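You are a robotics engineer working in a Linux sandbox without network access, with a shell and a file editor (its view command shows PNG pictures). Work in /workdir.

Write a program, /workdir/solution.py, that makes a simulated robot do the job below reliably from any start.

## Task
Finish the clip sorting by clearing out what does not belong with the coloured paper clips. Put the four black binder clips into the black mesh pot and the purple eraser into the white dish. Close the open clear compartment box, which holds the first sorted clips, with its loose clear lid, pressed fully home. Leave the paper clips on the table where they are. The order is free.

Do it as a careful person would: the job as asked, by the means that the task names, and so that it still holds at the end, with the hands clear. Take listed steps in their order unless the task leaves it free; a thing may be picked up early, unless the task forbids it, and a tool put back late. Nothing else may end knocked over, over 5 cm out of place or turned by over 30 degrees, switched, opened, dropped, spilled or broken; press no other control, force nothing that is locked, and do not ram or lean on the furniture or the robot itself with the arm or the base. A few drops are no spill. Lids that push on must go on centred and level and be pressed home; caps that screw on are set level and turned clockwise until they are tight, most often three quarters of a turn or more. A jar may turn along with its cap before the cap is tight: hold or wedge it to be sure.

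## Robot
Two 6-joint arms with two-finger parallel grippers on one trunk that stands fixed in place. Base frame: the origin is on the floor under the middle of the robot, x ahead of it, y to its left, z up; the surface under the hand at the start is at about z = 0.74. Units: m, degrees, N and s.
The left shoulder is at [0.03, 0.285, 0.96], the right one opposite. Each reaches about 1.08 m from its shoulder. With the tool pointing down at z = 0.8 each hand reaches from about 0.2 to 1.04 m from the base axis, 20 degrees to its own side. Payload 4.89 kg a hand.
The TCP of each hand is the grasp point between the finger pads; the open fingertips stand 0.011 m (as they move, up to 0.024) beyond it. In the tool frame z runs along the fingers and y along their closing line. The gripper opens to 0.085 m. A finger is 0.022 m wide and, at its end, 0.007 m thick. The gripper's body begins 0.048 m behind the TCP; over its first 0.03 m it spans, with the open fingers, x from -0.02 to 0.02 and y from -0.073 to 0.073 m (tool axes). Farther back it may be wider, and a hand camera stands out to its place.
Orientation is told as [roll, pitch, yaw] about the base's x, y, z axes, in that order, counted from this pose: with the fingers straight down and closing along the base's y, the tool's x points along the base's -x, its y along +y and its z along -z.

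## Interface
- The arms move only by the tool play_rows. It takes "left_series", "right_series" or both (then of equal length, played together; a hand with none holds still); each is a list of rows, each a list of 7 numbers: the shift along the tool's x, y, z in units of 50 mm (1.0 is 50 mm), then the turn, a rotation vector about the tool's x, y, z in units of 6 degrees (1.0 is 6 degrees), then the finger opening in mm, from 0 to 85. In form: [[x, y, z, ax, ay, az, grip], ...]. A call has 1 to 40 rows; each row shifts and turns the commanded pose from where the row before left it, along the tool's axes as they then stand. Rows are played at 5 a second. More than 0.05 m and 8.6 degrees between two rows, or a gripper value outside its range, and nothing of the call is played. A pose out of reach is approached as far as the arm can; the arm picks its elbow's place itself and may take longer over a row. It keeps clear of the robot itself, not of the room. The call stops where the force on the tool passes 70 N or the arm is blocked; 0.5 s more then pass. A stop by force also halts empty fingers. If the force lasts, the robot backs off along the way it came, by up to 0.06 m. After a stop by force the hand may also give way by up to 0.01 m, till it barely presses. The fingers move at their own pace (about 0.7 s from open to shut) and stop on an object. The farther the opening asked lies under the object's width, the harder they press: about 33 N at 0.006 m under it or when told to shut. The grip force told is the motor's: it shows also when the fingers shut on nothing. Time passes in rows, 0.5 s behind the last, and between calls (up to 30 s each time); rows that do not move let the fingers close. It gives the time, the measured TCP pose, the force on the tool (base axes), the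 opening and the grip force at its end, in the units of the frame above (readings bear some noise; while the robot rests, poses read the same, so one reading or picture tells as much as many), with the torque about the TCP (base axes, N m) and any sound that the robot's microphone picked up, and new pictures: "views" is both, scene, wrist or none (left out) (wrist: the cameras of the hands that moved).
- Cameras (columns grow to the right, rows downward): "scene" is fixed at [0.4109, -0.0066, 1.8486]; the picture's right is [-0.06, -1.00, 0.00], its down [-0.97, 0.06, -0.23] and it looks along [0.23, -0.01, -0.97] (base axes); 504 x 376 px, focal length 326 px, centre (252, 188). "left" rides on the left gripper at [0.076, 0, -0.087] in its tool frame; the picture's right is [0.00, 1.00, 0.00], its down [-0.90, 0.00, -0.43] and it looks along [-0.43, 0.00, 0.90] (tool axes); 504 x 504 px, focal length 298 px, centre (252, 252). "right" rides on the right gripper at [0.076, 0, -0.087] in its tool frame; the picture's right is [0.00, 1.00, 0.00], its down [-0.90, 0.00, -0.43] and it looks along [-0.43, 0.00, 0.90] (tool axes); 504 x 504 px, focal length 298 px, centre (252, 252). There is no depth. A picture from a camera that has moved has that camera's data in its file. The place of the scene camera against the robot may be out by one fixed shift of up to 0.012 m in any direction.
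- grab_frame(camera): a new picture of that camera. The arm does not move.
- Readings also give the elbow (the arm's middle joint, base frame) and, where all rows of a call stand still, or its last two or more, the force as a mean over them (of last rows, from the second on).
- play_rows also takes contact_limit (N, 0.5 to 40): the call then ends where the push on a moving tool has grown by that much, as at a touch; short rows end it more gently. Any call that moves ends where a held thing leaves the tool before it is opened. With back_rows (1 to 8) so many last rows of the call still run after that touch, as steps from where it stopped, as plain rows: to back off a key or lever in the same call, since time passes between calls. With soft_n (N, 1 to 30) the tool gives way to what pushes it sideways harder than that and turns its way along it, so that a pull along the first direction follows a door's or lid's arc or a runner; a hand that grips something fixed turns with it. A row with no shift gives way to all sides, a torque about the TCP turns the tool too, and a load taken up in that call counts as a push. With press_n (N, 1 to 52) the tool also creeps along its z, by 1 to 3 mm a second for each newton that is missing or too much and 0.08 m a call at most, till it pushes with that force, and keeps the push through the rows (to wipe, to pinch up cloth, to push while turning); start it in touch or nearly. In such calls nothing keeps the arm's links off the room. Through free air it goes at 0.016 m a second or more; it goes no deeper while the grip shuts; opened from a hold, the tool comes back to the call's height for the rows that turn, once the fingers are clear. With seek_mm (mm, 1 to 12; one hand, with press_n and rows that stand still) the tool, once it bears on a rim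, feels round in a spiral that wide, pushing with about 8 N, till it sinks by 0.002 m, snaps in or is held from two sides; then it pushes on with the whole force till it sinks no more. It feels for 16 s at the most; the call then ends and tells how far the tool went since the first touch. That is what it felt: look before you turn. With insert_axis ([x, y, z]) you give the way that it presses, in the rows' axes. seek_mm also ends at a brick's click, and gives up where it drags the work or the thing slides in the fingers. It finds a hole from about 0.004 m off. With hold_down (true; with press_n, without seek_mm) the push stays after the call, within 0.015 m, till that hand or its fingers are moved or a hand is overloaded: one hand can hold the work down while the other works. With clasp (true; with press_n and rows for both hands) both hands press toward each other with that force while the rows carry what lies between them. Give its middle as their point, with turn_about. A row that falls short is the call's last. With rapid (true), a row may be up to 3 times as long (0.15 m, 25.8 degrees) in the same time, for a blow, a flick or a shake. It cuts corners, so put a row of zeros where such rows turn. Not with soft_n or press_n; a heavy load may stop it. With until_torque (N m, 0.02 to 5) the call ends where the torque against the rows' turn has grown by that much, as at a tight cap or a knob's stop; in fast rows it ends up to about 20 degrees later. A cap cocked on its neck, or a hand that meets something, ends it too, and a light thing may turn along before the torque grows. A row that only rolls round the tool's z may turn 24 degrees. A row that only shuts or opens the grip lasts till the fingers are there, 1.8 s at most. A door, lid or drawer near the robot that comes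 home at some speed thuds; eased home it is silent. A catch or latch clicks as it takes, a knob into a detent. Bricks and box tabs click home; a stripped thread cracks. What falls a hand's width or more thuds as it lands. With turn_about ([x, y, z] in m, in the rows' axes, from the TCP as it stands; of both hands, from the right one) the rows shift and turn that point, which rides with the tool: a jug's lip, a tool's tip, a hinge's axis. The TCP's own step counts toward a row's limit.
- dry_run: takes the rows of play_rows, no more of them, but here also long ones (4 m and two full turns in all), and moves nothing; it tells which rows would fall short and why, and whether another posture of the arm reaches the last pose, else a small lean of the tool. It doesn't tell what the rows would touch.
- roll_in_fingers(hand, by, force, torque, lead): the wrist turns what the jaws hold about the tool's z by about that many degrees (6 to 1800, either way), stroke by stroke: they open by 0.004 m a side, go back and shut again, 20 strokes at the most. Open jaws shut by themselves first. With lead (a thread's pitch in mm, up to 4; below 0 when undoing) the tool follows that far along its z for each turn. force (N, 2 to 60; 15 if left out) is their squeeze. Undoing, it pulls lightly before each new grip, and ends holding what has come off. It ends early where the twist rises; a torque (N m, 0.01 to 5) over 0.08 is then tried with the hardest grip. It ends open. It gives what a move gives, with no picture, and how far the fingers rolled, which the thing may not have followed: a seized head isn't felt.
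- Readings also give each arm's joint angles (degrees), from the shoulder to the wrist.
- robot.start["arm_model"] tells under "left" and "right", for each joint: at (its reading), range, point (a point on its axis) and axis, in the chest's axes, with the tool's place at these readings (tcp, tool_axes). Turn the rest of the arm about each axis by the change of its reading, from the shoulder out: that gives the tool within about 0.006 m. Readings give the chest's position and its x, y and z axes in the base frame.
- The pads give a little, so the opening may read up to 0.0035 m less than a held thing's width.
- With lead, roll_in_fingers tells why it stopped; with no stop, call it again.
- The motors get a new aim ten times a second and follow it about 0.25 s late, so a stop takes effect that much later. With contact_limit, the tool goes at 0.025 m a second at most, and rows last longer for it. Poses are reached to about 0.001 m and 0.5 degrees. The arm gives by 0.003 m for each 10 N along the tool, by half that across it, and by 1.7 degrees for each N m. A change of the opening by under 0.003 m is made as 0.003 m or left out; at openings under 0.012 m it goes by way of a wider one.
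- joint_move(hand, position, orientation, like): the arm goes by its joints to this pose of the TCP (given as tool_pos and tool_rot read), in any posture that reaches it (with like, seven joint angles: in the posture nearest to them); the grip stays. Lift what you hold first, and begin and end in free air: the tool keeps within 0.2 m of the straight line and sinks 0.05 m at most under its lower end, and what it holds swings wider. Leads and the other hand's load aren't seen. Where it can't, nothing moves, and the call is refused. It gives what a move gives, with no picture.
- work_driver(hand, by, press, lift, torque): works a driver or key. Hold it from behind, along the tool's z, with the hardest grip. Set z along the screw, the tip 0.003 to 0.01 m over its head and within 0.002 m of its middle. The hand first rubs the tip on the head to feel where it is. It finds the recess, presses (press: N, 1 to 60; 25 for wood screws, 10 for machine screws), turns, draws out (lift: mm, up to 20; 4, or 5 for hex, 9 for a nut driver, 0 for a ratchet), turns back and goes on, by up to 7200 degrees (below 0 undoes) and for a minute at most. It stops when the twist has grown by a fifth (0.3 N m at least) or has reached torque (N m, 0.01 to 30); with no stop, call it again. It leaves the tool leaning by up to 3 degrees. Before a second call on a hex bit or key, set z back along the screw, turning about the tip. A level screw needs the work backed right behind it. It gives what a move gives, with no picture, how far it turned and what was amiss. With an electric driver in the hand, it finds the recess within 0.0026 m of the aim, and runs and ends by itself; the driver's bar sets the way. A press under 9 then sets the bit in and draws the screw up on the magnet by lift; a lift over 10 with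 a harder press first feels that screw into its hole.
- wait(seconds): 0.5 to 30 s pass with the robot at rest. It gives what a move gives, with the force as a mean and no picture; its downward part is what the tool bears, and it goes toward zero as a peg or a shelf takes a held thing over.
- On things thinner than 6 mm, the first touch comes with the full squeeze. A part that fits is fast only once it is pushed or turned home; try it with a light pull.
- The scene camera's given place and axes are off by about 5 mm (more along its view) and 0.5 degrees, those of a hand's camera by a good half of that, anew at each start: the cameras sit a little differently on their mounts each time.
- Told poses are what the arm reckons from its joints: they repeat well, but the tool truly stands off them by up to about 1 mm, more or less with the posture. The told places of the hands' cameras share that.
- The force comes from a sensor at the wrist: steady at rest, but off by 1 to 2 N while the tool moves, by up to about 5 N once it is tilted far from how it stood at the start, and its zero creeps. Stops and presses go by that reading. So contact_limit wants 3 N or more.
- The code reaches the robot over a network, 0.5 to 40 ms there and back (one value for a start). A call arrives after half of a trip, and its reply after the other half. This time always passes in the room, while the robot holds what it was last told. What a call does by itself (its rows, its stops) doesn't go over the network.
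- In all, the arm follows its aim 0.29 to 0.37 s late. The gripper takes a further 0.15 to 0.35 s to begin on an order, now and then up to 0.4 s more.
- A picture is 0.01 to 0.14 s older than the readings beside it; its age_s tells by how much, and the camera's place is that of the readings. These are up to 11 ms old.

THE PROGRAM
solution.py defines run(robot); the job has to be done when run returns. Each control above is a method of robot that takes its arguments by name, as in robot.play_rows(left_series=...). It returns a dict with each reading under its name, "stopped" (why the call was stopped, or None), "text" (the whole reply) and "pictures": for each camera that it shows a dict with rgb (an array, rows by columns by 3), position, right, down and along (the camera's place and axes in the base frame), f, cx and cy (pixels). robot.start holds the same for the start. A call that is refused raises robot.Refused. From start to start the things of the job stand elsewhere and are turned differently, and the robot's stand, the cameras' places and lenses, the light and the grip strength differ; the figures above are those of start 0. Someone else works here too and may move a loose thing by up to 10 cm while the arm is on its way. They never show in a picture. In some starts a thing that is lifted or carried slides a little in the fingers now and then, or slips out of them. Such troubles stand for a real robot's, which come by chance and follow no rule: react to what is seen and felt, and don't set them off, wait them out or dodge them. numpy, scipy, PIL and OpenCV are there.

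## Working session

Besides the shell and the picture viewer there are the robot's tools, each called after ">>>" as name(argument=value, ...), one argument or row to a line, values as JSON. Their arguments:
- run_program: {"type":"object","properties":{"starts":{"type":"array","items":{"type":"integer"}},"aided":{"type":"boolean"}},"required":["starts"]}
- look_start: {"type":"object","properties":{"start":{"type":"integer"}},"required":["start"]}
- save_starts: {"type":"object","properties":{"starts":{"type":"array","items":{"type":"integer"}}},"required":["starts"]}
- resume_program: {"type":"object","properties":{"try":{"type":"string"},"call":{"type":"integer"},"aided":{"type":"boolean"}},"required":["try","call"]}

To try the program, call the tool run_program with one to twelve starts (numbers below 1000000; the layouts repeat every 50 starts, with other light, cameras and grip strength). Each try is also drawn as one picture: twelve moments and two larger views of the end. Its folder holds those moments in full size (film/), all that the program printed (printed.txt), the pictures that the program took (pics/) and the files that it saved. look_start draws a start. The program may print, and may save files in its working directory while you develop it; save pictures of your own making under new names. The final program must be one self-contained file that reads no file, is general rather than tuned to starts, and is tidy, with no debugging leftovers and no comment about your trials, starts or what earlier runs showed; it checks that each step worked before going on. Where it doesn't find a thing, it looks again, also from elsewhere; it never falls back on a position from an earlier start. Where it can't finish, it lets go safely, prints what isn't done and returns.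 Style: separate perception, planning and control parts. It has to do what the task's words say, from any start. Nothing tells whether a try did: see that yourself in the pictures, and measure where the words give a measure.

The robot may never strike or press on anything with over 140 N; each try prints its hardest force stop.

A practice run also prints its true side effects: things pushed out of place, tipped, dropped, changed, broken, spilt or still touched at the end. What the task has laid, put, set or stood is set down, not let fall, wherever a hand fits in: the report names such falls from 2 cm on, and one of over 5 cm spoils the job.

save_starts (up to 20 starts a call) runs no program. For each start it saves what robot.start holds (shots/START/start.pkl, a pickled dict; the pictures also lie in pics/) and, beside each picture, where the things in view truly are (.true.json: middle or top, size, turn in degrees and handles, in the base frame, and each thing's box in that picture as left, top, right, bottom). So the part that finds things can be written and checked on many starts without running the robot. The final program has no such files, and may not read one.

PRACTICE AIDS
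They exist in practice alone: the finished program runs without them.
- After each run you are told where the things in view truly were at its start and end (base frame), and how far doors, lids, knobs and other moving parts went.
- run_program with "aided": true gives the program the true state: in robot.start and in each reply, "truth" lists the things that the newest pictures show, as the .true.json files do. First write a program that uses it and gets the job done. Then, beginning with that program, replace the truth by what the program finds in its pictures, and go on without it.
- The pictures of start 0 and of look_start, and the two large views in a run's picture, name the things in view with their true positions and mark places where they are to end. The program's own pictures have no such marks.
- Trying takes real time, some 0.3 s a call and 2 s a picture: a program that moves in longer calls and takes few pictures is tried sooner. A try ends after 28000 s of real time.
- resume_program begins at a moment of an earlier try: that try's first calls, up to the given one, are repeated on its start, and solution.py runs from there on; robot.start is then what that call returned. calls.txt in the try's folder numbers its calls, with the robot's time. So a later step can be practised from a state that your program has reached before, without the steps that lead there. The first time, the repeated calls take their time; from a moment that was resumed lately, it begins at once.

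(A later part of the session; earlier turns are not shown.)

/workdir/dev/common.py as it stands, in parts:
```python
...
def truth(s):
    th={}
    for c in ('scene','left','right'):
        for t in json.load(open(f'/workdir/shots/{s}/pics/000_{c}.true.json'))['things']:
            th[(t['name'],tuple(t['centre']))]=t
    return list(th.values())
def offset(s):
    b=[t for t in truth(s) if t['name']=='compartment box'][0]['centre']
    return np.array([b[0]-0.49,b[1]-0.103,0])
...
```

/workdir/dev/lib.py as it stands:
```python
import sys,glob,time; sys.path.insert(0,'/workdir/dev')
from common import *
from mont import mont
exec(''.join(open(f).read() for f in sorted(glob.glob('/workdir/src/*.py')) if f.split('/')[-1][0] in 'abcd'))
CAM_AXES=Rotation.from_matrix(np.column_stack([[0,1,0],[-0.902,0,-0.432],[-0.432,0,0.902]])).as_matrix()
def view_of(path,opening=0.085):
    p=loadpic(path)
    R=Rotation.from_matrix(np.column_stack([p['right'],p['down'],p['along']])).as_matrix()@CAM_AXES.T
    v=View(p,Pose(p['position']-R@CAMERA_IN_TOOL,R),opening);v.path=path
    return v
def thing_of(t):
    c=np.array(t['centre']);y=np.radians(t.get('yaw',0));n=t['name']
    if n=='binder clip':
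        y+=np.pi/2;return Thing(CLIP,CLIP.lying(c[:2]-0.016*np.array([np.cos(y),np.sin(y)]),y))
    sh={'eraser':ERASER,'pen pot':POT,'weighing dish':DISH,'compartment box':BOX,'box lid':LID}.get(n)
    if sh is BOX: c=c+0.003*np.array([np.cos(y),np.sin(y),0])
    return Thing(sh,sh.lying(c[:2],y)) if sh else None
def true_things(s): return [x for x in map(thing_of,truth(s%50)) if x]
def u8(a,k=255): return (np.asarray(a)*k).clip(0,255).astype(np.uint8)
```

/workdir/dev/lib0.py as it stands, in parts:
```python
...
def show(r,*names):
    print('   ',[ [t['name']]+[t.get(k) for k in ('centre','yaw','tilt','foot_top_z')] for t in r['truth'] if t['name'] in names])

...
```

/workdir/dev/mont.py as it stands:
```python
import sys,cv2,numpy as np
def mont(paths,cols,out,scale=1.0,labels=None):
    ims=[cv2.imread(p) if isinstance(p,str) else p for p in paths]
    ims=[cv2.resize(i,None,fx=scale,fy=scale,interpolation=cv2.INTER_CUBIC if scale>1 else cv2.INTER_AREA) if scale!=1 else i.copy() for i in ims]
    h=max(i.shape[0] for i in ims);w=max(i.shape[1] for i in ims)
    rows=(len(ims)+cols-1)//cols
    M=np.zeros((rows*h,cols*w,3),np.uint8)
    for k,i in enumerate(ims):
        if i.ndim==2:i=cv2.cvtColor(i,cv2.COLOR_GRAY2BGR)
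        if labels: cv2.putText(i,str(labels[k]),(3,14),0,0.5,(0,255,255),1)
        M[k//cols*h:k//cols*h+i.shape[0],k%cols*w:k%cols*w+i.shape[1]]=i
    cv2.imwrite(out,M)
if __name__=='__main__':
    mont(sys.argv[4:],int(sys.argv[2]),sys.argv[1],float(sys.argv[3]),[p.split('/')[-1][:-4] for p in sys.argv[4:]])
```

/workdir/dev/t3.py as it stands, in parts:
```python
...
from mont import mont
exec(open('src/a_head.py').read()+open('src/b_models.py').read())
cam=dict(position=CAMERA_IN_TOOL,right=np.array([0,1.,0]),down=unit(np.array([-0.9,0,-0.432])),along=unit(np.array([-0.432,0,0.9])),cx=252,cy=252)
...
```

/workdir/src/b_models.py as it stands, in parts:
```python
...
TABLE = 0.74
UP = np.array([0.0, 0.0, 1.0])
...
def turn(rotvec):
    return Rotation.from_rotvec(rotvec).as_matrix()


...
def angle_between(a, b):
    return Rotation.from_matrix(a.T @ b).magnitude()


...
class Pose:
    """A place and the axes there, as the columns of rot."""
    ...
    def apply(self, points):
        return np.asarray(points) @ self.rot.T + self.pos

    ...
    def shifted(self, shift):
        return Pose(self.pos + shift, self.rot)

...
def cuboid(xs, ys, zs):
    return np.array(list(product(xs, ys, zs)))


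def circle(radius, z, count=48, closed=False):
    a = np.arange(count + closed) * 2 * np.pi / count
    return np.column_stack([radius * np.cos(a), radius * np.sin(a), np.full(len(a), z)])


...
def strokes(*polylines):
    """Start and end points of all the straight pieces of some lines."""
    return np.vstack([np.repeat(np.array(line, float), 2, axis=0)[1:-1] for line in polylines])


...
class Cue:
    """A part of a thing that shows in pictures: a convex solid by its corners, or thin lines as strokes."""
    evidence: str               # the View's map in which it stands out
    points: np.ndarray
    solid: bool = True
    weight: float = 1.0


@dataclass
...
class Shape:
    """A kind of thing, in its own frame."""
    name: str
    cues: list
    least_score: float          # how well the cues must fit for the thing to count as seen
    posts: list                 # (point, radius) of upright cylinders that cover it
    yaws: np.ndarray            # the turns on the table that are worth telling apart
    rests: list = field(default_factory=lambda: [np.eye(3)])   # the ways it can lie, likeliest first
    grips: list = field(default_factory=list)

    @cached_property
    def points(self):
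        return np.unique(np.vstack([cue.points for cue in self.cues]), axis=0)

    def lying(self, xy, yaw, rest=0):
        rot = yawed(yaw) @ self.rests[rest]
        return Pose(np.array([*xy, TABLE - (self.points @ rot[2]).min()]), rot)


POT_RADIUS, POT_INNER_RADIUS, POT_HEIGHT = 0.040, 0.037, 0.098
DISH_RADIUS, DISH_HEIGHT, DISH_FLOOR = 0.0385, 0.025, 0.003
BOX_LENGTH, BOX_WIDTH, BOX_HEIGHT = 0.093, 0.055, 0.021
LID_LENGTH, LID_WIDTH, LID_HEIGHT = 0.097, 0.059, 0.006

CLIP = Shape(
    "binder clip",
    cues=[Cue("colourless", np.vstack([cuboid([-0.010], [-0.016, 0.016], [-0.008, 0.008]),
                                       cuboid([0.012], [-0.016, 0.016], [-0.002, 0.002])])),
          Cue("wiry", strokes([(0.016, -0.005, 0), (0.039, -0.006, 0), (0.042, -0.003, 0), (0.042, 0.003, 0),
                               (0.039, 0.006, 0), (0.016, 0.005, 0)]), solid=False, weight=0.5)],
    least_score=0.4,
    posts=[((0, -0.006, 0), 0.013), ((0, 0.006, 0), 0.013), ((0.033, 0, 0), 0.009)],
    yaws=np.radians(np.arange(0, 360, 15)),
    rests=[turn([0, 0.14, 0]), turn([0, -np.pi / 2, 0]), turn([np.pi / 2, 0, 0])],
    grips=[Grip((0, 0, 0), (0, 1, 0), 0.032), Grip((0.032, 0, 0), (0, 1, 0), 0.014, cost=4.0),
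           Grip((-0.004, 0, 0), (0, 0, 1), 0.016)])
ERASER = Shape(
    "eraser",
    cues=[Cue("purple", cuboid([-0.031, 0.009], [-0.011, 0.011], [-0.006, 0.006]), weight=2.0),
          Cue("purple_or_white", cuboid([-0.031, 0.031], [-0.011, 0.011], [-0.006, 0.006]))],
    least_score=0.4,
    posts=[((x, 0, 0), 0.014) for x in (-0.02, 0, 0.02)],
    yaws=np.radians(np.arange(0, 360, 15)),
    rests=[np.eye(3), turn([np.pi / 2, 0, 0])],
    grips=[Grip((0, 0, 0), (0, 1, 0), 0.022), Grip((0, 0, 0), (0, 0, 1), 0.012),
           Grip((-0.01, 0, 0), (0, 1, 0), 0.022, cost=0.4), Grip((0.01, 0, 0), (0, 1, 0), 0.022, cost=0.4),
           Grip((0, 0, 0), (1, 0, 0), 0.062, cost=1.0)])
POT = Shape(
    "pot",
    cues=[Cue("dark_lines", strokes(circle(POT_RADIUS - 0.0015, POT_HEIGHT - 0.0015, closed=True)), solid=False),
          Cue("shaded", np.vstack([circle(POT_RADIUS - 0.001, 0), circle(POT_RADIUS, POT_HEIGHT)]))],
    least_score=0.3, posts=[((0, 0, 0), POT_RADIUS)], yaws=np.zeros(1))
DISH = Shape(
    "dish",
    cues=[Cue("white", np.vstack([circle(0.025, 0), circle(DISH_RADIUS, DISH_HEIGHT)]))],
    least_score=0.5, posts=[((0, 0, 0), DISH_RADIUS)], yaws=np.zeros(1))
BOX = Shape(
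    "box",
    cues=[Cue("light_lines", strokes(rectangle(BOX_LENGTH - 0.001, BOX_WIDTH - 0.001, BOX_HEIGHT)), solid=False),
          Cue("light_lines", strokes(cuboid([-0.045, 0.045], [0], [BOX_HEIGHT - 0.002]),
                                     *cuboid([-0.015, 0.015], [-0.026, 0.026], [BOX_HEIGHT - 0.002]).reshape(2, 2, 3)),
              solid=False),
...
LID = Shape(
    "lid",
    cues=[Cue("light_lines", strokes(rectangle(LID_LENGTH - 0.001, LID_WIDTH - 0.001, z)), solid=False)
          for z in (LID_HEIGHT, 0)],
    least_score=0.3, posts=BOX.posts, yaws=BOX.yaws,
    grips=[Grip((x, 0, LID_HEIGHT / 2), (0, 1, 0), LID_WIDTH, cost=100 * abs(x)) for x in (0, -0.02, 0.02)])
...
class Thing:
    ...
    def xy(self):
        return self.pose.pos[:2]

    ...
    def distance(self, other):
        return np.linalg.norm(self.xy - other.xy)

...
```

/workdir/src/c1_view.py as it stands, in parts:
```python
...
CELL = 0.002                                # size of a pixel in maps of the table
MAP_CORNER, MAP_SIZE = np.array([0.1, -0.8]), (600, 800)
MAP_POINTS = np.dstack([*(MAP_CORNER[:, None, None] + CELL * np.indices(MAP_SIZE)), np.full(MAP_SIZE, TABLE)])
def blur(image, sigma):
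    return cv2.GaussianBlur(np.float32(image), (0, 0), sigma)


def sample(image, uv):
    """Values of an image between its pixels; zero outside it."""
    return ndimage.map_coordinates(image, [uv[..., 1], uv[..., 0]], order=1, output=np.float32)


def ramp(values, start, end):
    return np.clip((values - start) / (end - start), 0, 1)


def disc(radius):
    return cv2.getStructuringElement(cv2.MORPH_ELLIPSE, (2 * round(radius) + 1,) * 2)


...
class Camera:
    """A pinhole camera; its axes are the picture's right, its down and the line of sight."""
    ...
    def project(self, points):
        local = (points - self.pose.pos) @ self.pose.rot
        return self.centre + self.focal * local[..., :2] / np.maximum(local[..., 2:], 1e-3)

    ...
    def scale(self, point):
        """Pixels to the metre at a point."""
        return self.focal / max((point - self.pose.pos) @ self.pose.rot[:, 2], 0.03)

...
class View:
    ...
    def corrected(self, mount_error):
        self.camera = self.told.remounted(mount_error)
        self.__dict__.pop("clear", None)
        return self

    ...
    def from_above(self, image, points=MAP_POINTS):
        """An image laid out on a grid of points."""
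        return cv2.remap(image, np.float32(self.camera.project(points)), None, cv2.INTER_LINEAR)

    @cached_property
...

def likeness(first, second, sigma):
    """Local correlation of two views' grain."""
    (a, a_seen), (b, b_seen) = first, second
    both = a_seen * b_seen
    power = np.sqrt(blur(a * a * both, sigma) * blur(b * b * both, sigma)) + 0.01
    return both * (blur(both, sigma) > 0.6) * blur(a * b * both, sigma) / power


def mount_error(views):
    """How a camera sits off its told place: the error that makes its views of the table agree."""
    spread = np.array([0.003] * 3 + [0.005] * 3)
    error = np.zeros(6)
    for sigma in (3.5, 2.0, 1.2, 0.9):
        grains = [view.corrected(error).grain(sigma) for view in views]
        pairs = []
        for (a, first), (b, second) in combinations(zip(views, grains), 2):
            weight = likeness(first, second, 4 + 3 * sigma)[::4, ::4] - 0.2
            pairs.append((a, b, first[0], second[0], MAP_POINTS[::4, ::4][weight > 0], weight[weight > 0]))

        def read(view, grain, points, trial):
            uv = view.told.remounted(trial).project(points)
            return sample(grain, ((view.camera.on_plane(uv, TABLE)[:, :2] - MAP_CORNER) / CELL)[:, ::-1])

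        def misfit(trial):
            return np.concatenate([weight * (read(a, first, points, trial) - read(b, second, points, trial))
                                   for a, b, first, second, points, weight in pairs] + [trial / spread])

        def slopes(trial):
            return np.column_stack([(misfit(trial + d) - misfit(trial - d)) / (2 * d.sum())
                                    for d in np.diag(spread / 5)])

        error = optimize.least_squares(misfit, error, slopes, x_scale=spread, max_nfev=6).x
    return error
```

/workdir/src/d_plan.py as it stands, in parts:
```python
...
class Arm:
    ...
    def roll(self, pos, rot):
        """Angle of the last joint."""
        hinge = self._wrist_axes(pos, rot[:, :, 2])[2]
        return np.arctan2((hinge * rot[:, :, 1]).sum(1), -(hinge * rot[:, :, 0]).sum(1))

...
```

View /workdir/view/h.png

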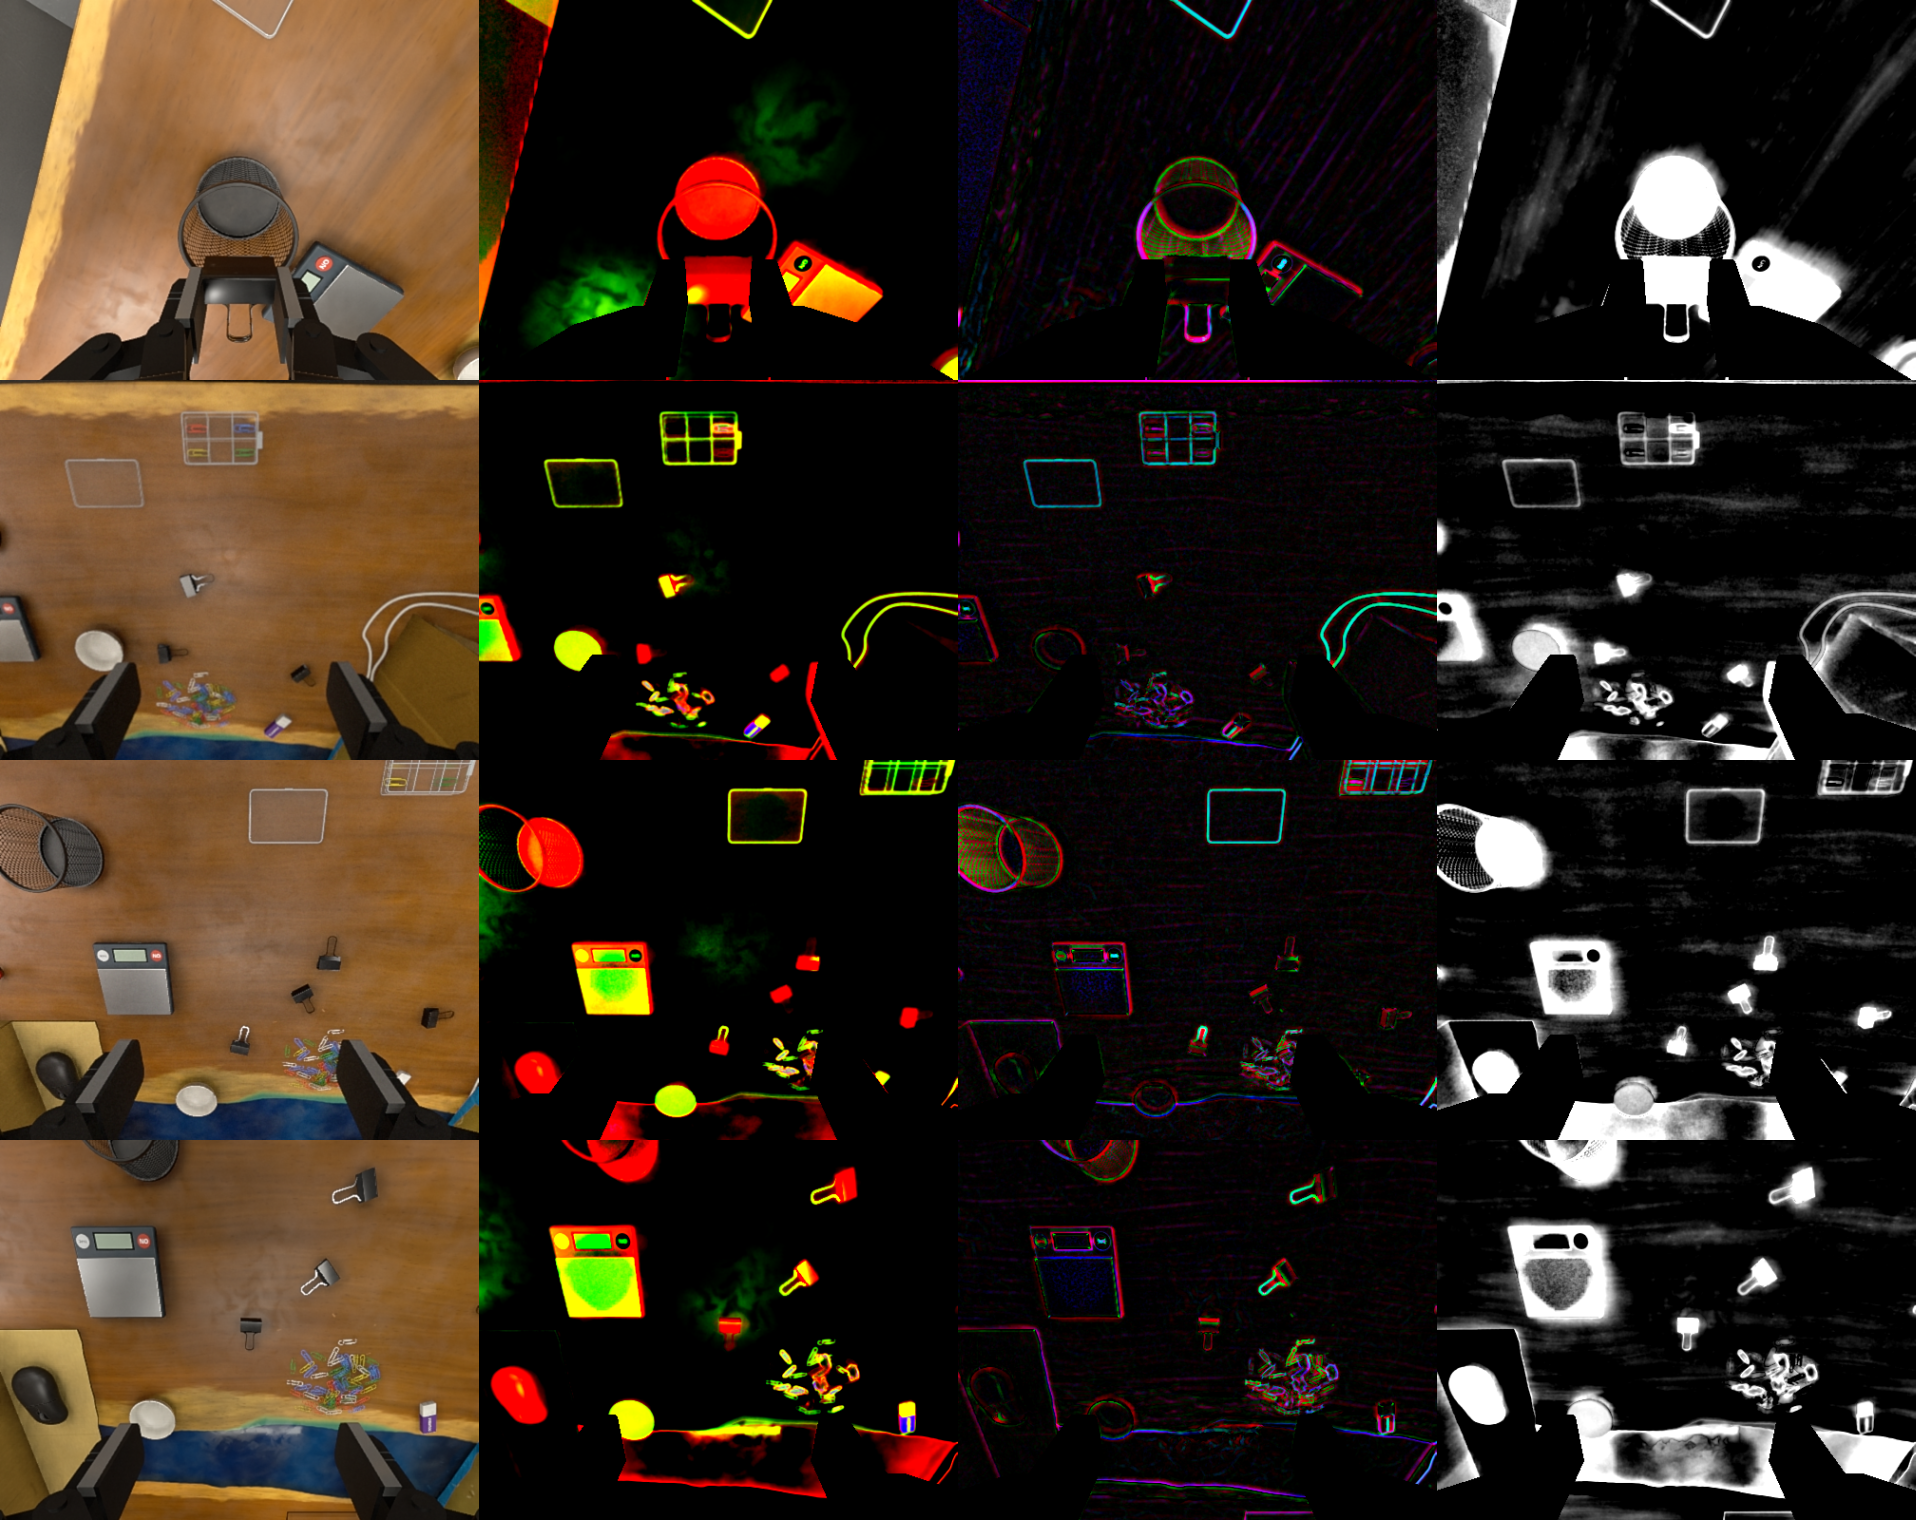

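```bash
cd /workdir; python3 - <<'E'
s=open('src/c1_view.py').read()
a=s.index('    @cached_property\n    def tones');b=s.index('def likeness')
s=s[:a]+'''    @cached_property
    def low(self):
        return blur(self.rgb, 0.6).min(2)

    @cached_property
    def high(self):
        return blur(self.rgb, 0.6).max(2)

    def _relative(self, tone):
        """A tone over its usual level on the table nearby."""
        step = max(round(6 * self.pixels_per_mm), 3)
        coarse, clear = tone[step // 2::step, step // 2::step], self.clear[step // 2::step, step // 2::step] > 0
        coarse = np.where(clear, coarse, np.percentile(coarse[clear], 60))
        return tone / (5 + cv2.resize(np.float32(cv2.medianBlur(np.uint8(coarse), 31)), tone.shape[::-1]))

    def _ridges(self, image, operation):
        return cv2.morphologyEx(image, operation, disc(max(2.5 * self.pixels_per_mm, 2)))

    @cached_property
    def brightness(self):
        return self.high / np.median(self.high[self.clear > 0])

    @cached_property
    def colourless(self):
        return ramp(self._relative(self.high - self.low), 0.75, 0.25)

    @cached_property
    def black(self):
        return self.colourless * ramp(self.brightness, 1.0, 0.6)

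    @cached_property
    def white(self):
        return ramp(self.low / (self.high + 5), 0.58, 0.76) * ramp(self.brightness, 0.55, 0.9)

    @cached_property
    def purple(self):
        red, green, blue = np.moveaxis(blur(self.rgb, 0.8), 2, 0)
        return ramp((red - green) / (blue + 20), -0.04, 0.04) * ramp((blue - green) / (blue + 20), 0.05, 0.3)

    @cached_property
    def purple_or_white(self):
        return np.maximum(self.purple, self.white)

    @cached_property
    def light_lines(self):
        return np.tanh(self._ridges(self.low, cv2.MORPH_TOPHAT) / 50)

    @cached_property
    def wiry(self):
        return np.maximum(self.light_lines, np.tanh(5 * self._ridges(self.brightness, cv2.MORPH_BLACKHAT)))

    def grain(self, sigma):
        """The table's texture at one scale, seen from above, and where it is in sight."""
        seen = self.from_above(cv2.erode(self.clear, disc(6), borderValue=0))
        shade = seen * self.from_above(np.log(np.float32(self.rgb[..., :2]).mean(2) + 10))
        fine, coarse = (blur(shade, s) / (blur(seen, s) + 1e-4) for s in (sigma, 3 * sigma))
        return np.tanh((fine - coarse) / 0.02) * seen, seen


'''+s[b:]
open('src/c1_view.py','w').write(s)
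s=open('src/b_models.py').read()
a=s.index('    cues=[Cue("dark_lines"');b=s.index('    least_score=0.3, posts=[((0, 0, 0), POT_RADIUS)]')
s=s[:a]+'''    cues=[Cue("colourless", strokes(circle(POT_RADIUS - 0.0015, POT_HEIGHT - 0.0015, closed=True)), solid=False,
              coarseness=2.0),
          Cue("black", circle(POT_RADIUS - 0.001, 0.002), weight=0.5)],
'''+s[b:]
s=s.replace('''    weight: float = 1.0
''','''    weight: float = 1.0
    coarseness: float = 1.0     # widens the strip that is compared across its edges
''')
open('src/b_models.py','w').write(s)
E
cat > src/c2_fit.py <<'E'


EDGE_PROFILE = np.array([(-0.004, 0.25), (-0.002, 0.35), (-0.0007, 0.4), (0.0007, -0.4), (0.002, -0.35), (0.004, -0.25)])
LINE_PROFILE = np.array([(-0.0025, -0.4), (-0.0005, 0.25), (0, 0.5), (0.0005, 0.25), (0.0025, -0.4)])


def probes(cue, pose, camera, count=64):
    """Pixels across the cue's edges or lines, and the weights that make a contrast of what they show."""
    uv = camera.project(pose.apply(cue.points))
    if cue.solid:
        starts = uv[cv2.convexHull(np.float32(uv), returnPoints=False)[:, 0]]
        steps = np.roll(starts, -1, axis=0) - starts
    else:
        starts, steps = uv[::2], uv[1::2] - uv[::2]
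    lengths = np.hypot(*steps.T) + 1e-9
    ends = lengths.cumsum()
    travelled = (np.arange(count) + 0.5) * ends[-1] / count
    piece = np.searchsorted(ends, travelled)
    along = steps[piece] / lengths[piece, None]
    spots = starts[piece] + along * (travelled - ends[piece] + lengths[piece])[:, None]
    offsets, weights = (EDGE_PROFILE if cue.solid else LINE_PROFILE).T
    offsets = offsets * cue.coarseness * max(camera.scale(pose.apply(cue.points[0])), 1000)
    return spots + offsets[:, None, None] * along[:, ::-1] * [1, -1], weights


def agreement(shape, pose, views):
    """Mean contrast along the shape's cues, and how many whole views' worth of them is in sight."""
    contrast = seen = 0.0
    for view, cue in product(views, shape.cues):
        uv, weights = probes(cue, pose, view.camera)
        clear = sample(view.clear, uv).min(0)
        contrast += cue.weight * np.mean(clear * (weights @ sample(getattr(view, cue.evidence), uv)))
        seen += cue.weight * clear.mean()
    whole = sum(cue.weight for cue in shape.cues)
    return contrast / max(seen, 0.6 * whole), seen / whole


def refine(shape, pose, views, freedoms, stiffness=0.0, evaluations=150):
    """The best pose nearby. Each freedom is a typical shift and turn about the thing's origin."""
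    def moved(amounts):
        step = amounts @ freedoms
        return Pose(pose.pos + step[:3], turn(step[3:]) @ pose.rot)

    def misfit(amounts):
        return stiffness * amounts @ amounts - agreement(shape, moved(amounts), views)[0]

    simplex = np.vstack([np.zeros(len(freedoms)), np.eye(len(freedoms))])
    result = optimize.minimize(misfit, simplex[0], method="Nelder-Mead",
                               options=dict(initial_simplex=simplex, maxfev=evaluations, xatol=0.03, fatol=1e-3))
    return Thing(shape, moved(result.x), -result.fun)


def sliding(shape, step):
    """The freedoms of a thing that lies on the table."""
    freedoms = np.diag([step, step, 0, 0, 0, step / np.linalg.norm(shape.points[:, :2], axis=1).max()])
    return freedoms[[0, 1, 5] if len(shape.yaws) > 1 else [0, 1]]


def showing(views, shape, pose, count=3):
    """The views that show most of a thing at a pose, and largest."""
    def worth(view):
        share = sample(view.clear, view.camera.project(pose.apply(shape.points))).mean()
        return (share > 0.35) * share ** 3 * view.camera.scale(pose.pos)
    return [view for view in sorted(views, key=worth, reverse=True)[:count] if worth(view) > 0]


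def stencil(cue, pose):
    """What a cue looks like from straight above, as a filter for maps of the table."""
    overhead = Camera(Pose(100 * UP, np.array([[0.0, 1, 0], [1, 0, 0], [0, 0, -1]])), 100 / CELL, np.full(2, 40.0))
    uv, weights = probes(cue, pose, overhead, 256)
    uv = (uv + uv.mean(0)) / 2
    kernel = np.zeros((81, 81), np.float32)
    np.add.at(kernel, tuple(np.int32(uv.round()).T[::-1]), cue.weight * weights / 256)
    return blur(kernel, 0.7)


def likely_spots(shape, views, window, count):
    """The places in a window of the table where the shape's plan fits best, each with its turns, best first."""
    points, maps = MAP_POINTS[window], []
    for cue in shape.cues:
        heights = shape.lying((0, 0), 0).apply(cue.points)[:, 2]
        level = points + UP * (0.3 * heights.min() + 0.7 * heights.max() - TABLE)
        seen = sum(view.from_above(view.clear, level) for view in views)
        maps.append(sum(view.from_above(view.clear * getattr(view, cue.evidence), level) for view in views)
                    / np.maximum(seen, 1))
    fits = np.array([sum(cv2.filter2D(image, -1, stencil(cue, shape.lying((0, 0), yaw)), borderType=cv2.BORDER_CONSTANT)
                         for cue, image in zip(shape.cues, maps)) for yaw in shape.yaws])
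    best = fits.max(0)
    peaks = np.argwhere((best == cv2.dilate(best, disc(8))) & (best > 0.02))
    peaks = peaks[np.argsort(-best[tuple(peaks.T)])[:count]]
    return [(points[i, j, :2], shape.yaws[np.argsort(-fits[:, i, j])]) for i, j in peaks]


def best_at(shape, xy, yaws, views, rest=0):
    """The best fit of a shape at a spot."""
    trials = [shape.lying(xy, yaw, rest) for yaw in yaws]
    views = showing(views, shape, trials[0])
    trials.sort(key=lambda pose: -agreement(shape, pose, views)[0])
    rough = [refine(shape, pose, views, sliding(shape, 0.003), evaluations=30) for pose in trials[:3]]
    best = max(rough, key=lambda thing: thing.score)
    if best.score < 0.6 * shape.least_score:
        return best
    return refine(shape, best.pose, views, sliding(shape, 0.0015))


def search(shape, views, count, near=None, reach=0.14):
    """Things of a shape in the views, best first: anywhere, or about a place."""
    window = np.s_[:, :]
    if near is not None:
        first, last = np.int32((near - MAP_CORNER + [[-reach - 0.05], [reach + 0.05]]) / CELL).clip(0)
        window = np.s_[first[0]:last[0], first[1]:last[1]]
    found = [best_at(shape, xy, yaws, views) for xy, yaws in likely_spots(shape, views, window, count)]
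    return sorted(found, key=lambda thing: -thing.score)
E
cat > dev/t7.py <<'E'
from lib import *
def draw(v,things):
    im=cv2.resize(v.rgb[...,::-1],None,fx=2,fy=2,interpolation=cv2.INTER_CUBIC)
    for t in things:
        for c in t.shape.cues:
            uv=(v.camera.project(t.pose.apply(c.points))*2+0.5)*8
            if c.solid: cv2.polylines(im,[cv2.convexHull(np.int32(uv))],True,(0,255,0),1,cv2.LINE_AA,3)
            else: cv2.polylines(im,list(np.int32(uv).reshape(-1,2,2)),False,(255,255,0),1,cv2.LINE_AA,3)
    return im
if __name__=='__main__':
 for s in (0,3,6,7,9,12):
  V=[]
  for side in('left','right'):
    W=[view_of(f) for f in sorted(glob.glob(f'/workdir/runs/008_start{s}/pics/0*_{side}.png'))[1:]]
    e=mount_error([W[i] for i in (1,2,4,6)]);V+=[w.corrected(e) for w in W[:4]]
  T=true_things(s);print('start',s)
  for sh,n in((POT,3),(DISH,3),(BOX,3),(LID,3),(ERASER,3),(CLIP,9)):
    t0=time.time();F=search(sh,V,n);o=[]
    for f in F[:6]:
        t=min((t for t in T if t.shape is sh),key=f.distance)
        o.append(f'{f.score:.2f}'+(f' {((f.xy-t.xy)*1000).round(0)} {np.degrees(angle_between(f.pose.rot,t.pose.rot)):.0f}' if f.distance(t)<0.015 else f' @{f.xy.round(2)}'))
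    print('  ',sh.name[:6],' | '.join(o),'%.1fs'%(time.time()-t0))
E
cd dev; python3 t7.py
```

```text
start 0
   pot 0.45 [-0. -0.] 86 | 0.14 @[ 0.71 -0.25] | 0.11 @[ 0.9  -0.38] 1.0s
   dish 0.78 [-1.  0.] 13 | 0.31 @[ 0.77 -0.27] | 0.28 @[ 0.77 -0.3 ] 0.4s
   box 0.32 [6. 0.] 180 | 0.26 @[0.5  0.13] | 0.18 @[0.92 0.34] 4.5sTraceback (most recent call last):
  File "/workdir/dev/t7.py", line 20, in <module>
    t=min((t for t in T if t.shape is sh),key=f.distance)
ValueError: min() iterable argument is empty
```

```bash
cd /workdir/dev; python3 -c "
from lib import *
for t in truth(0):
    if 'box' in t['name'] or 'lid' in t['name'] or 'pot' in t['name']: print(t)
print({t['name'] for t in truth(0)})"
```

```text
{'name': 'compartment box', 'centre': [0.49, 0.103, 0.75], 'size': [0.099, 0.055, 0.021], 'yaw': -90.0, 'tilt': 0, 'foot_top_z': [0.74, 0.761]}
{'name': 'pen pot', 'centre': [0.61, -0.233, 0.789], 'size': [0.08, 0.08, 0.098], 'yaw': 86.0, 'tilt': 0, 'foot_top_z': [0.74, 0.838], 'box': [297, 97, 388, 180]}
{'counting scale', 'pen pot', 'binder clip', 'power key', 'compartment box', 'paper clip', 'tare key', 'eraser', 'weighing dish', 'pick-up magnet'}
```

```bash
cd /workdir/dev; python3 - <<'E'
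s=open('lib.py').read()
s=s.replace("def true_things(s): return [x for x in map(thing_of,truth(s%50)) if x]","""def true_things(s):
    T=[x for x in map(thing_of,truth(s%50)) if x]
    if not any(t.shape is LID for t in T): T.append(Thing(LID,LID.lying(np.array([0.54,-0.06])+offset(s%50)[:2],np.pi/2)))
    return T
def draw(v,things,k=2):
    im=cv2.resize(v.rgb[...,::-1],None,fx=k,fy=k,interpolation=cv2.INTER_CUBIC)
    for t in things:
        for c in t.shape.cues:
            uv=((v.camera.project(t.pose.apply(c.points))+0.5)*k-0.5)*8
            if c.solid: cv2.polylines(im,[cv2.convexHull(np.int32(uv))],True,(0,255,0),1,cv2.LINE_AA,3)
            else: cv2.polylines(im,list(np.int32(uv).reshape(-1,2,2)),False,(255,0,0),1,cv2.LINE_AA,3)
    return im
def zoom(v,t,r=0.07,n=400,others=(),bare=False):
    c=t.points.mean(0);uv=v.camera.project(c);h=v.camera.scale(c)*r;k=n/(2*h)
    im=cv2.warpAffine(v.rgb,np.array([[1/k,0,uv[0]-h],[0,1/k,uv[1]-h]]),(n,n),flags=cv2.INTER_CUBIC|cv2.WARP_INVERSE_MAP)[...,::-1].copy()
    for q in (() if bare else (t,*others)):
        for c in q.shape.cues:
            p=(v.camera.project(q.pose.apply(c.points))-uv+h)*k*8
            if c.solid: cv2.polylines(im,[cv2.convexHull(np.int32(p))],True,(0,255,0),1,cv2.LINE_AA,3)
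            else: cv2.polylines(im,list(np.int32(p).reshape(-1,2,2)),False,(255,0,0),1,cv2.LINE_AA,3)
    return im""")
open('lib.py','w').write(s)
E
cat > t8.py <<'E'
from lib import *
s=0;V=[]
for side in('left','right'):
    W=[view_of(f) for f in sorted(glob.glob(f'/workdir/runs/008_start{s}/pics/0*_{side}.png'))[1:]]
    C=[view_of(f) for f in sorted(glob.glob(f'/workdir/runs/004_start{s}/pics/0*_{side}.png'))[1:]]
    e=mount_error([W[i] for i in (1,2)]+C[:5]);print(e);V+=[w.corrected(e) for w in W[:4]+C]
T=true_things(s);ims=[]
for sh in (BOX,LID):
    t=[t for t in T if t.shape is sh][0]
    for v in showing(V,sh,t.pose,6): ims.append(zoom(v,t,0.065,450));print(v.path[-20:],agreement(sh,t.pose,[v]))
mont(ims,4,'/workdir/view/h.png',1)
E
python3 t8.py
```

```text
[ 0.00233996 -0.00105727 -0.00398508  0.00372368 -0.00166943  0.0047986 ]
[-0.00042758 -0.00032204 -0.00262989 -0.002866   -0.00163447  0.00384004]
t0/pics/007_left.png (np.float64(0.34348642747913405), np.float32(1.0))
t0/pics/005_left.png (np.float64(0.35498599599083686), np.float32(1.0))
t0/pics/002_left.png (np.float64(0.4906321200332693), np.float32(1.0))
t0/pics/021_left.png (np.float64(0.4102239758624074), np.float32(1.0))
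0/pics/031_right.png (np.float64(0.4577310927318711), np.float32(1.0))
0/pics/036_right.png (np.float64(0.4491637408570194), np.float32(1.0))
t0/pics/012_left.png (np.float64(0.2010015077616437), np.float32(1.0))
t0/pics/009_left.png (np.float64(0.20136327678163787), np.float32(1.0))
0/pics/026_right.png (np.float64(0.4372910417648747), np.float32(1.0))
t0/pics/007_left.png (np.float64(0.3030053690971002), np.float32(1.0))
0/pics/024_right.png (np.float64(0.25965735377763505), np.float32(1.0))
t0/pics/004_left.png (np.float64(0.2943358378906879), np.float32(1.0))
```

View /workdir/view/h.png

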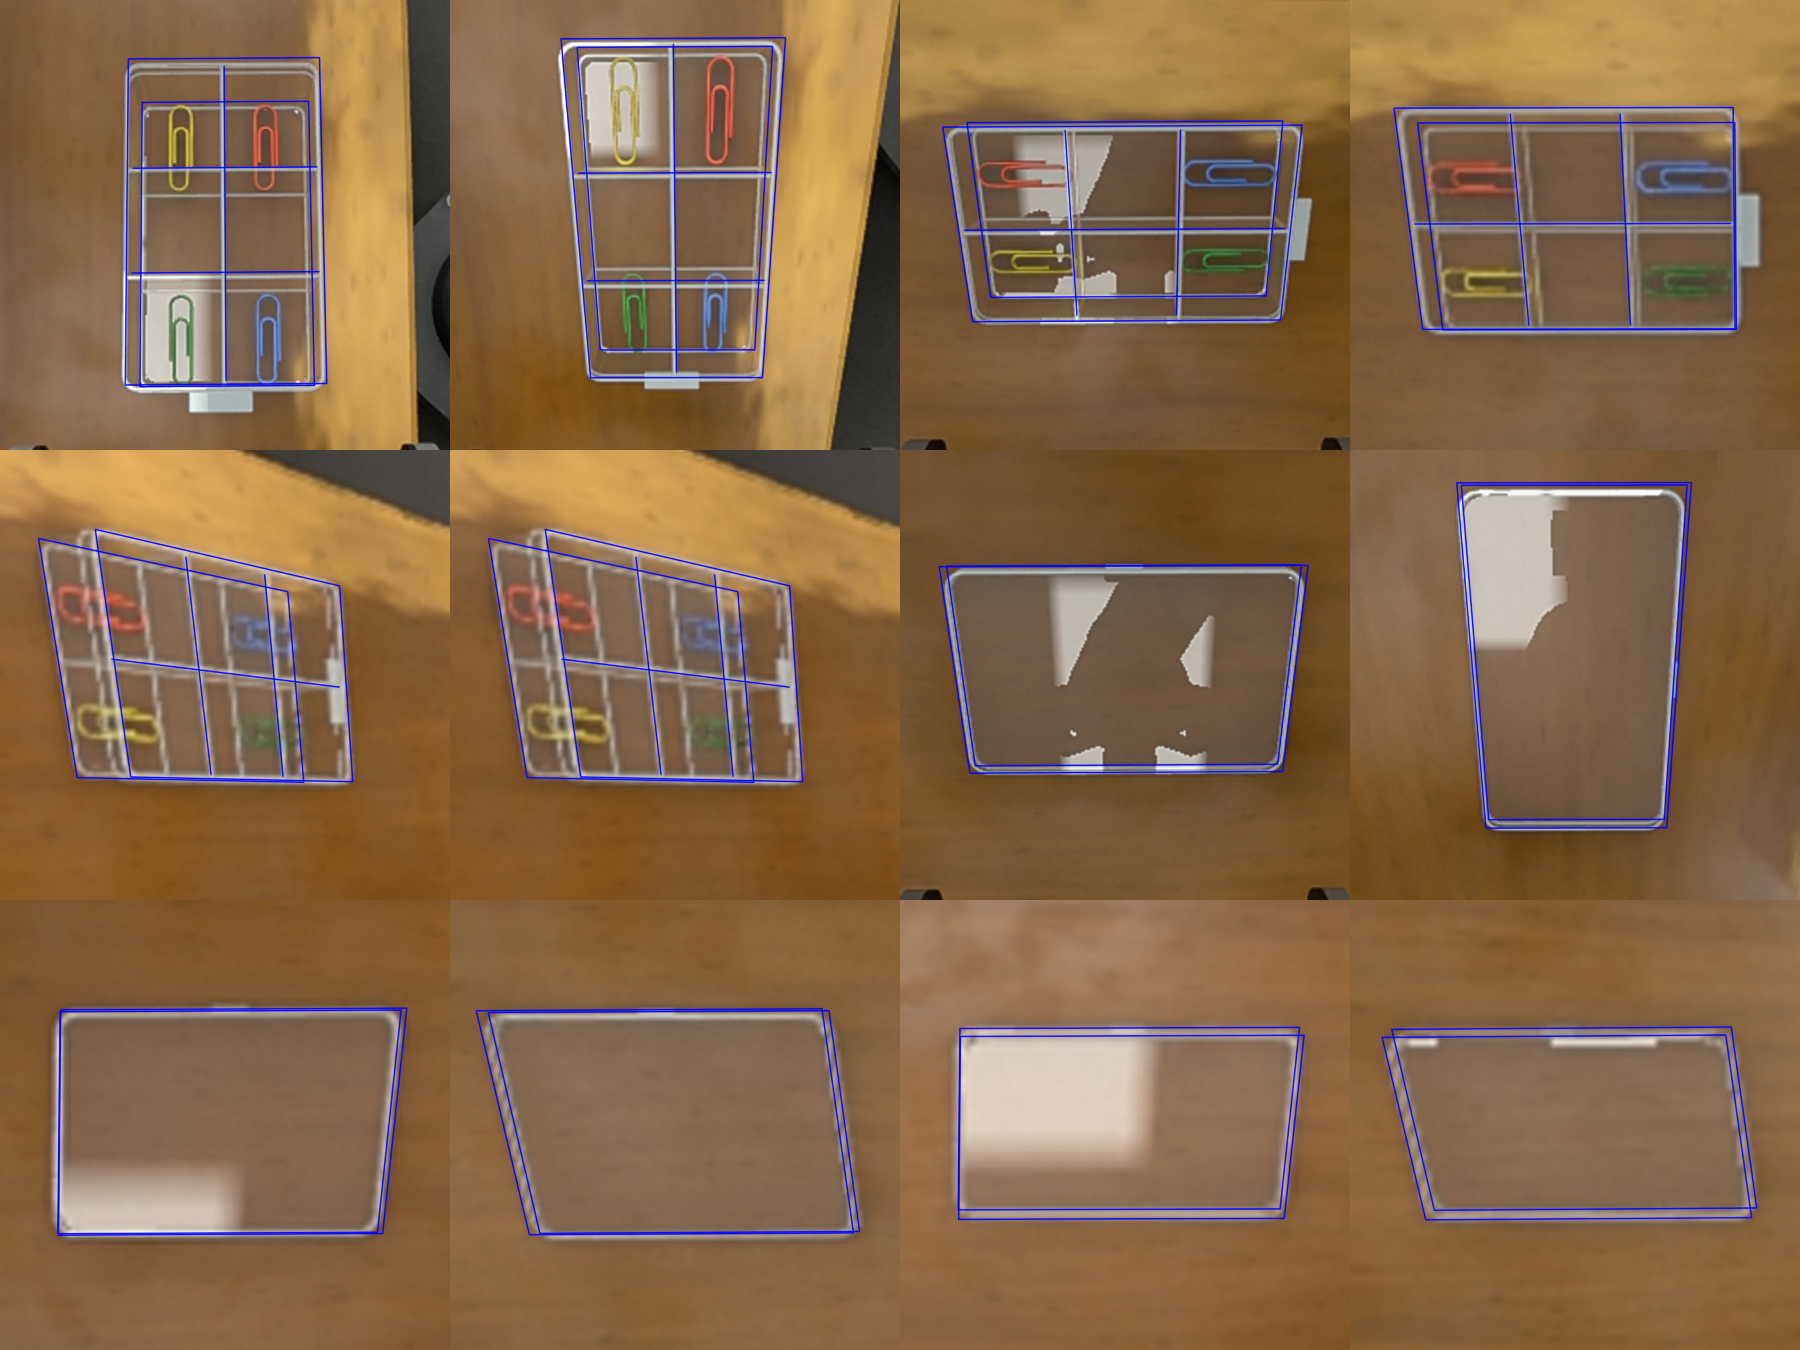

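```bash
cd /workdir; python3 - <<'E'
s=open('src/c1_view.py').read()
s=s.replace('''    return ndimage.map_coordinates(image, [uv[..., 1], uv[..., 0]], order=1, output=np.float32)
''','''    rows = np.float32(uv).reshape(-1, uv.shape[-2], 2)
    return cv2.remap(image, rows, None, cv2.INTER_LINEAR).reshape(uv.shape[:-1])
''')
s=s.replace('''        return cv2.remap(image, np.float32(self.camera.project(points)), None, cv2.INTER_LINEAR)
''','''        return sample(image, self.camera.project(points))
''')
s=s.replace('''            pairs.append((a, b, first[0], second[0], MAP_POINTS[::4, ::4][weight > 0], weight[weight > 0]))
''','''            if (weight > 0).any():
                pairs.append((a, b, first[0], second[0], MAP_POINTS[::4, ::4][weight > 0], weight[weight > 0]))
''')
open('src/c1_view.py','w').write(s)
s=open('src/c2_fit.py').read()
a=s.index('def agreement');b=s.index('def refine')
s=s[:a]+'''def agreement(shape, pose, views, shifts=np.zeros((1, 3))):
    """Mean contrast along the shape's cues, for each of some small shifts of the pose."""
    contrast = seen = np.zeros(len(shifts))
    for view, cue in product(views, shape.cues):
        uv, weights = probes(cue, pose, view.camera)
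        middle = pose.apply(cue.points).mean(0)
        uv = uv + (view.camera.project(middle + shifts) - view.camera.project(middle))[:, None, None]
        clear = sample(view.clear, uv).min(1)
        contrast = contrast + cue.weight * (clear * (weights @ sample(getattr(view, cue.evidence), uv))).mean(1)
        seen = seen + cue.weight * clear.mean(1)
    return contrast / np.maximum(seen, 0.6 * sum(cue.weight for cue in shape.cues))


'''+s[b:]
a=s.index('def best_at');b=s.index('def search')
s=s[:a]+'''def best_at(shape, xy, yaws, views, rests=(0,)):
    """The best fit of a shape about a spot."""
    views = showing(views, shape, shape.lying(xy, yaws[0]))
    shifts = cuboid(*[np.linspace(-0.009, 0.009, 13)] * 2, [0])
    rough = []
    for rest, yaw in product(rests, yaws):
        pose = shape.lying(xy, yaw, rest)
        scores = agreement(shape, pose, views, shifts)
        rough.append(Thing(shape, pose.shifted(shifts[scores.argmax()]), scores.max()))
    rough.sort(key=lambda thing: -thing.score)
    if rough[0].score < 0.5 * shape.least_score:
        return rough[0]
    return max((refine(shape, thing.pose, views, sliding(shape, 0.001)) for thing in rough[:2]),
               key=lambda thing: thing.score)


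'''+s[b:]
s=s.replace("best_at(shape, xy, yaws, views) for","best_at(shape, xy, yaws[:24 if shape is CLIP else 6], views) for")
open('src/c2_fit.py','w').write(s)
E
cd dev; cat > t7.py <<'E'
from lib import *
import pickle
def calibrated(s):
  V=[]
  for side in('left','right'):
    W=[view_of(f) for f in sorted(glob.glob(f'/workdir/runs/008_start{s}/pics/0*_{side}.png'))[1:]]
    c=f'/tmp/cal{s}{side}.npy'
    if not os.path.exists(c): np.save(c,mount_error([W[i] for i in (1,2,4,6)]))
    V+=[w.corrected(np.load(c)) for w in W]
  return V
if __name__=='__main__':
 for s in (0,3,6,7,9,12):
  V=calibrated(s);V=V[:4]+V[8:12]
  T=true_things(s);print('start',s)
  for sh,n in((POT,3),(DISH,3),(BOX,3),(LID,3),(ERASER,3),(CLIP,9)):
    t0=time.time();F=search(sh,V,n);o=[]
    for f in F[:6]:
        t=min((t for t in T if t.shape is sh),key=f.distance)
        o.append(f'{f.score:.2f}'+(f' {np.int32(((f.xy-t.xy)*1000).round(0))} {np.degrees(angle_between(f.pose.rot,t.pose.rot))*(len(sh.yaws)>1):.0f}' if f.distance(t)<0.015 else f' @{f.xy.round(2)}'))
    print('  ',sh.name[:6],' | '.join(o),'%.1fs'%(time.time()-t0))
E
python3 t7.py
```

```text
start 0
   pot 0.45 [0 0] 0 | 0.14 @[ 0.71 -0.25] | 0.11 @[ 0.9  -0.38] 1.0s
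   dish 0.78 [-1  0] 0 | 0.31 @[ 0.77 -0.27] | 0.28 @[ 0.77 -0.3 ] 0.4s
   box 0.36 [0 0] 180 | 0.28 @[0.49 0.07] | 0.18 @[0.91 0.34] 4.5s
   lid 0.23 @[0.74 0.43] | 0.18 @[0.72 0.55] | 0.18 @[0.71 0.49] 3.0s
   eraser 0.54 [3 0] 1 | 0.43 @[1.03 0.22] | 0.05 @[ 0.23 -0.13] 2.2s
   binder 0.46 [5 1] 0 | 0.46 [0 0] 0 | 0.45 [2 0] 3 | 0.45 [4 0] 1 | 0.37 @[0.99 0.21] | 0.29 @[ 1.03 -0.37] 4.2s
start 3
   pot 0.49 [ 3 -1] 0 | 0.11 @[ 0.91 -0.38] | 0.10 @[ 1.03 -0.28] 0.9s
   dish 0.50 [ 3 -1] 0 | 0.30 @[ 0.78 -0.27] | 0.04 @[ 0.28 -0.37] 0.3s
   box 0.20 @[0.91 0.34] | 0.19 @[0.7  0.53] | 0.18 @[0.71 0.53] 4.2s
   lid 0.22 @[1.28 0.63] | 0.21 @[0.7  0.51] | 0.20 @[0.73 0.47] 3.0s
   eraser 0.55 [ 3 -1] 1 | 0.45 @[1.01 0.19] | 0.06 @[0.23 0.03] 2.0s
   binder 0.39 [0 2] 1 | 0.39 [4 0] 0 | 0.33 [ 3 -1] 1 | 0.33 [4 0] 0 | 0.30 @[0.98 0.21] | 0.30 @[ 1.04 -0.36] 3.9s
start 6
   pot 0.51 [2 4] 0 | 0.21 @[ 0.59 -0.29] | 0.10 @[ 0.89 -0.32] 0.9s
   dish 0.62 [0 5] 0 | 0.26 @[ 0.63 -0.34] | 0.25 @[ 0.63 -0.31] 0.3s
   box 0.39 [3 6] 180 | 0.30 @[0.34 0.03] | 0.29 @[0.34 0.08] 4.5s
   lid 0.36 @[0.57 0.51] | 0.25 @[0.59 0.42] | 0.23 @[0.59 0.44] 3.0s
   eraser 0.58 [3 0] 0 | 0.51 @[0.78 0.2 ] | 0.12 @[ 0.8  -0.05] 2.5s
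   binder 0.45 @[ 1.18 -0.05] | 0.43 [3 0] 1 | 0.41 [3 0] 0 | 0.40 [5 1] 1 | 0.38 [3 0] 1 | 0.31 @[ 0.57 -0.37] 4.7s
start 7
   pot 0.56 [-4  1] 0 | 0.18 @[ 0.68 -0.26] | 0.14 @[ 0.66 -0.26] 1.0s
   dish 0.64 [-3  1] 0 | 0.31 @[ 0.72 -0.27] | 0.19 @[0.44 0.12] 0.4s
   box 0.35 [-1  2] 180 | 0.27 @[0.44 0.13] | 0.27 @[0.44 0.07] 4.8s
   lid 0.32 [-1  2] 180 | 0.21 @[0.68 0.47] | 0.19 @[1.25 0.41] 3.0s
   eraser 0.63 [-1  1] 0 | 0.51 @[0.95 0.17] | 0.09 @[ 0.72 -0.33] 2.2s
   binder 0.54 [-1  2] 1 | 0.52 [-2  2] 0 | 0.52 [-1  3] 0 | 0.50 [-1  2] 0 | 0.34 @[0.91 0.19] | 0.32 @[ 0.98 -0.36] 4.7s
start 9
   pot 0.35 [-2 -1] 0 | 0.15 @[ 0.77 -0.21] | 0.14 @[ 1.06 -0.24] 0.9s
   dish 0.73 [-1 -2] 0 | 0.27 @[ 0.82 -0.25] | 0.05 @[0.27 0.37] 0.4s
   box 0.32 [-2  1] 180 | 0.24 @[0.96 0.39] | 0.22 @[0.76 0.5 ] 4.4s
   lid 0.27 [-2 -3] 179 | 0.18 @[1.18 0.54] | 0.17 @[1.17 0.53] 3.2s
   eraser 0.72 [0 1] 0 | 0.58 @[0.83 0.31] | 0.03 @[ 0.23 -0.13] 2.2s
   binder 0.61 [-1  1] 0 | 0.46 [-2  1] 0 | 0.43 [ 0 -2] 0 | 0.39 @[0.79 0.31] | 0.34 [2 0] 173 | 0.33 @[1.12 0.35] 4.2s
start 12
   pot 0.47 [0 0] 0 | 0.20 @[ 0.59 -0.3 ] | 0.14 @[0.6  0.32] 0.8s
   dish 0.64 [-1 -1] 0 | 0.27 @[ 0.63 -0.32] | 0.26 @[ 0.63 -0.35] 0.3s
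   box 0.24 [1 2] 180 | 0.19 @[0.58 0.48] | 0.15 @[0.54 0.4 ] 3.9s
   lid 0.35 @[0.57 0.51] | 0.23 @[0.58 0.44] | 0.19 @[0.62 0.47] 2.8s
   eraser 0.48 [-3 -3] 0 | 0.38 @[0.62 0.1 ] | 0.14 @[ 0.39 -0.15] 1.9s
   binder 0.45 [1 1] 1 | 0.40 [-2 -3] 3 | 0.38 [-3 -3] 1 | 0.37 [1 0] 8 | 0.34 @[ 0.89 -0.41] | 0.32 @[0.59 0.13] 3.9s
```

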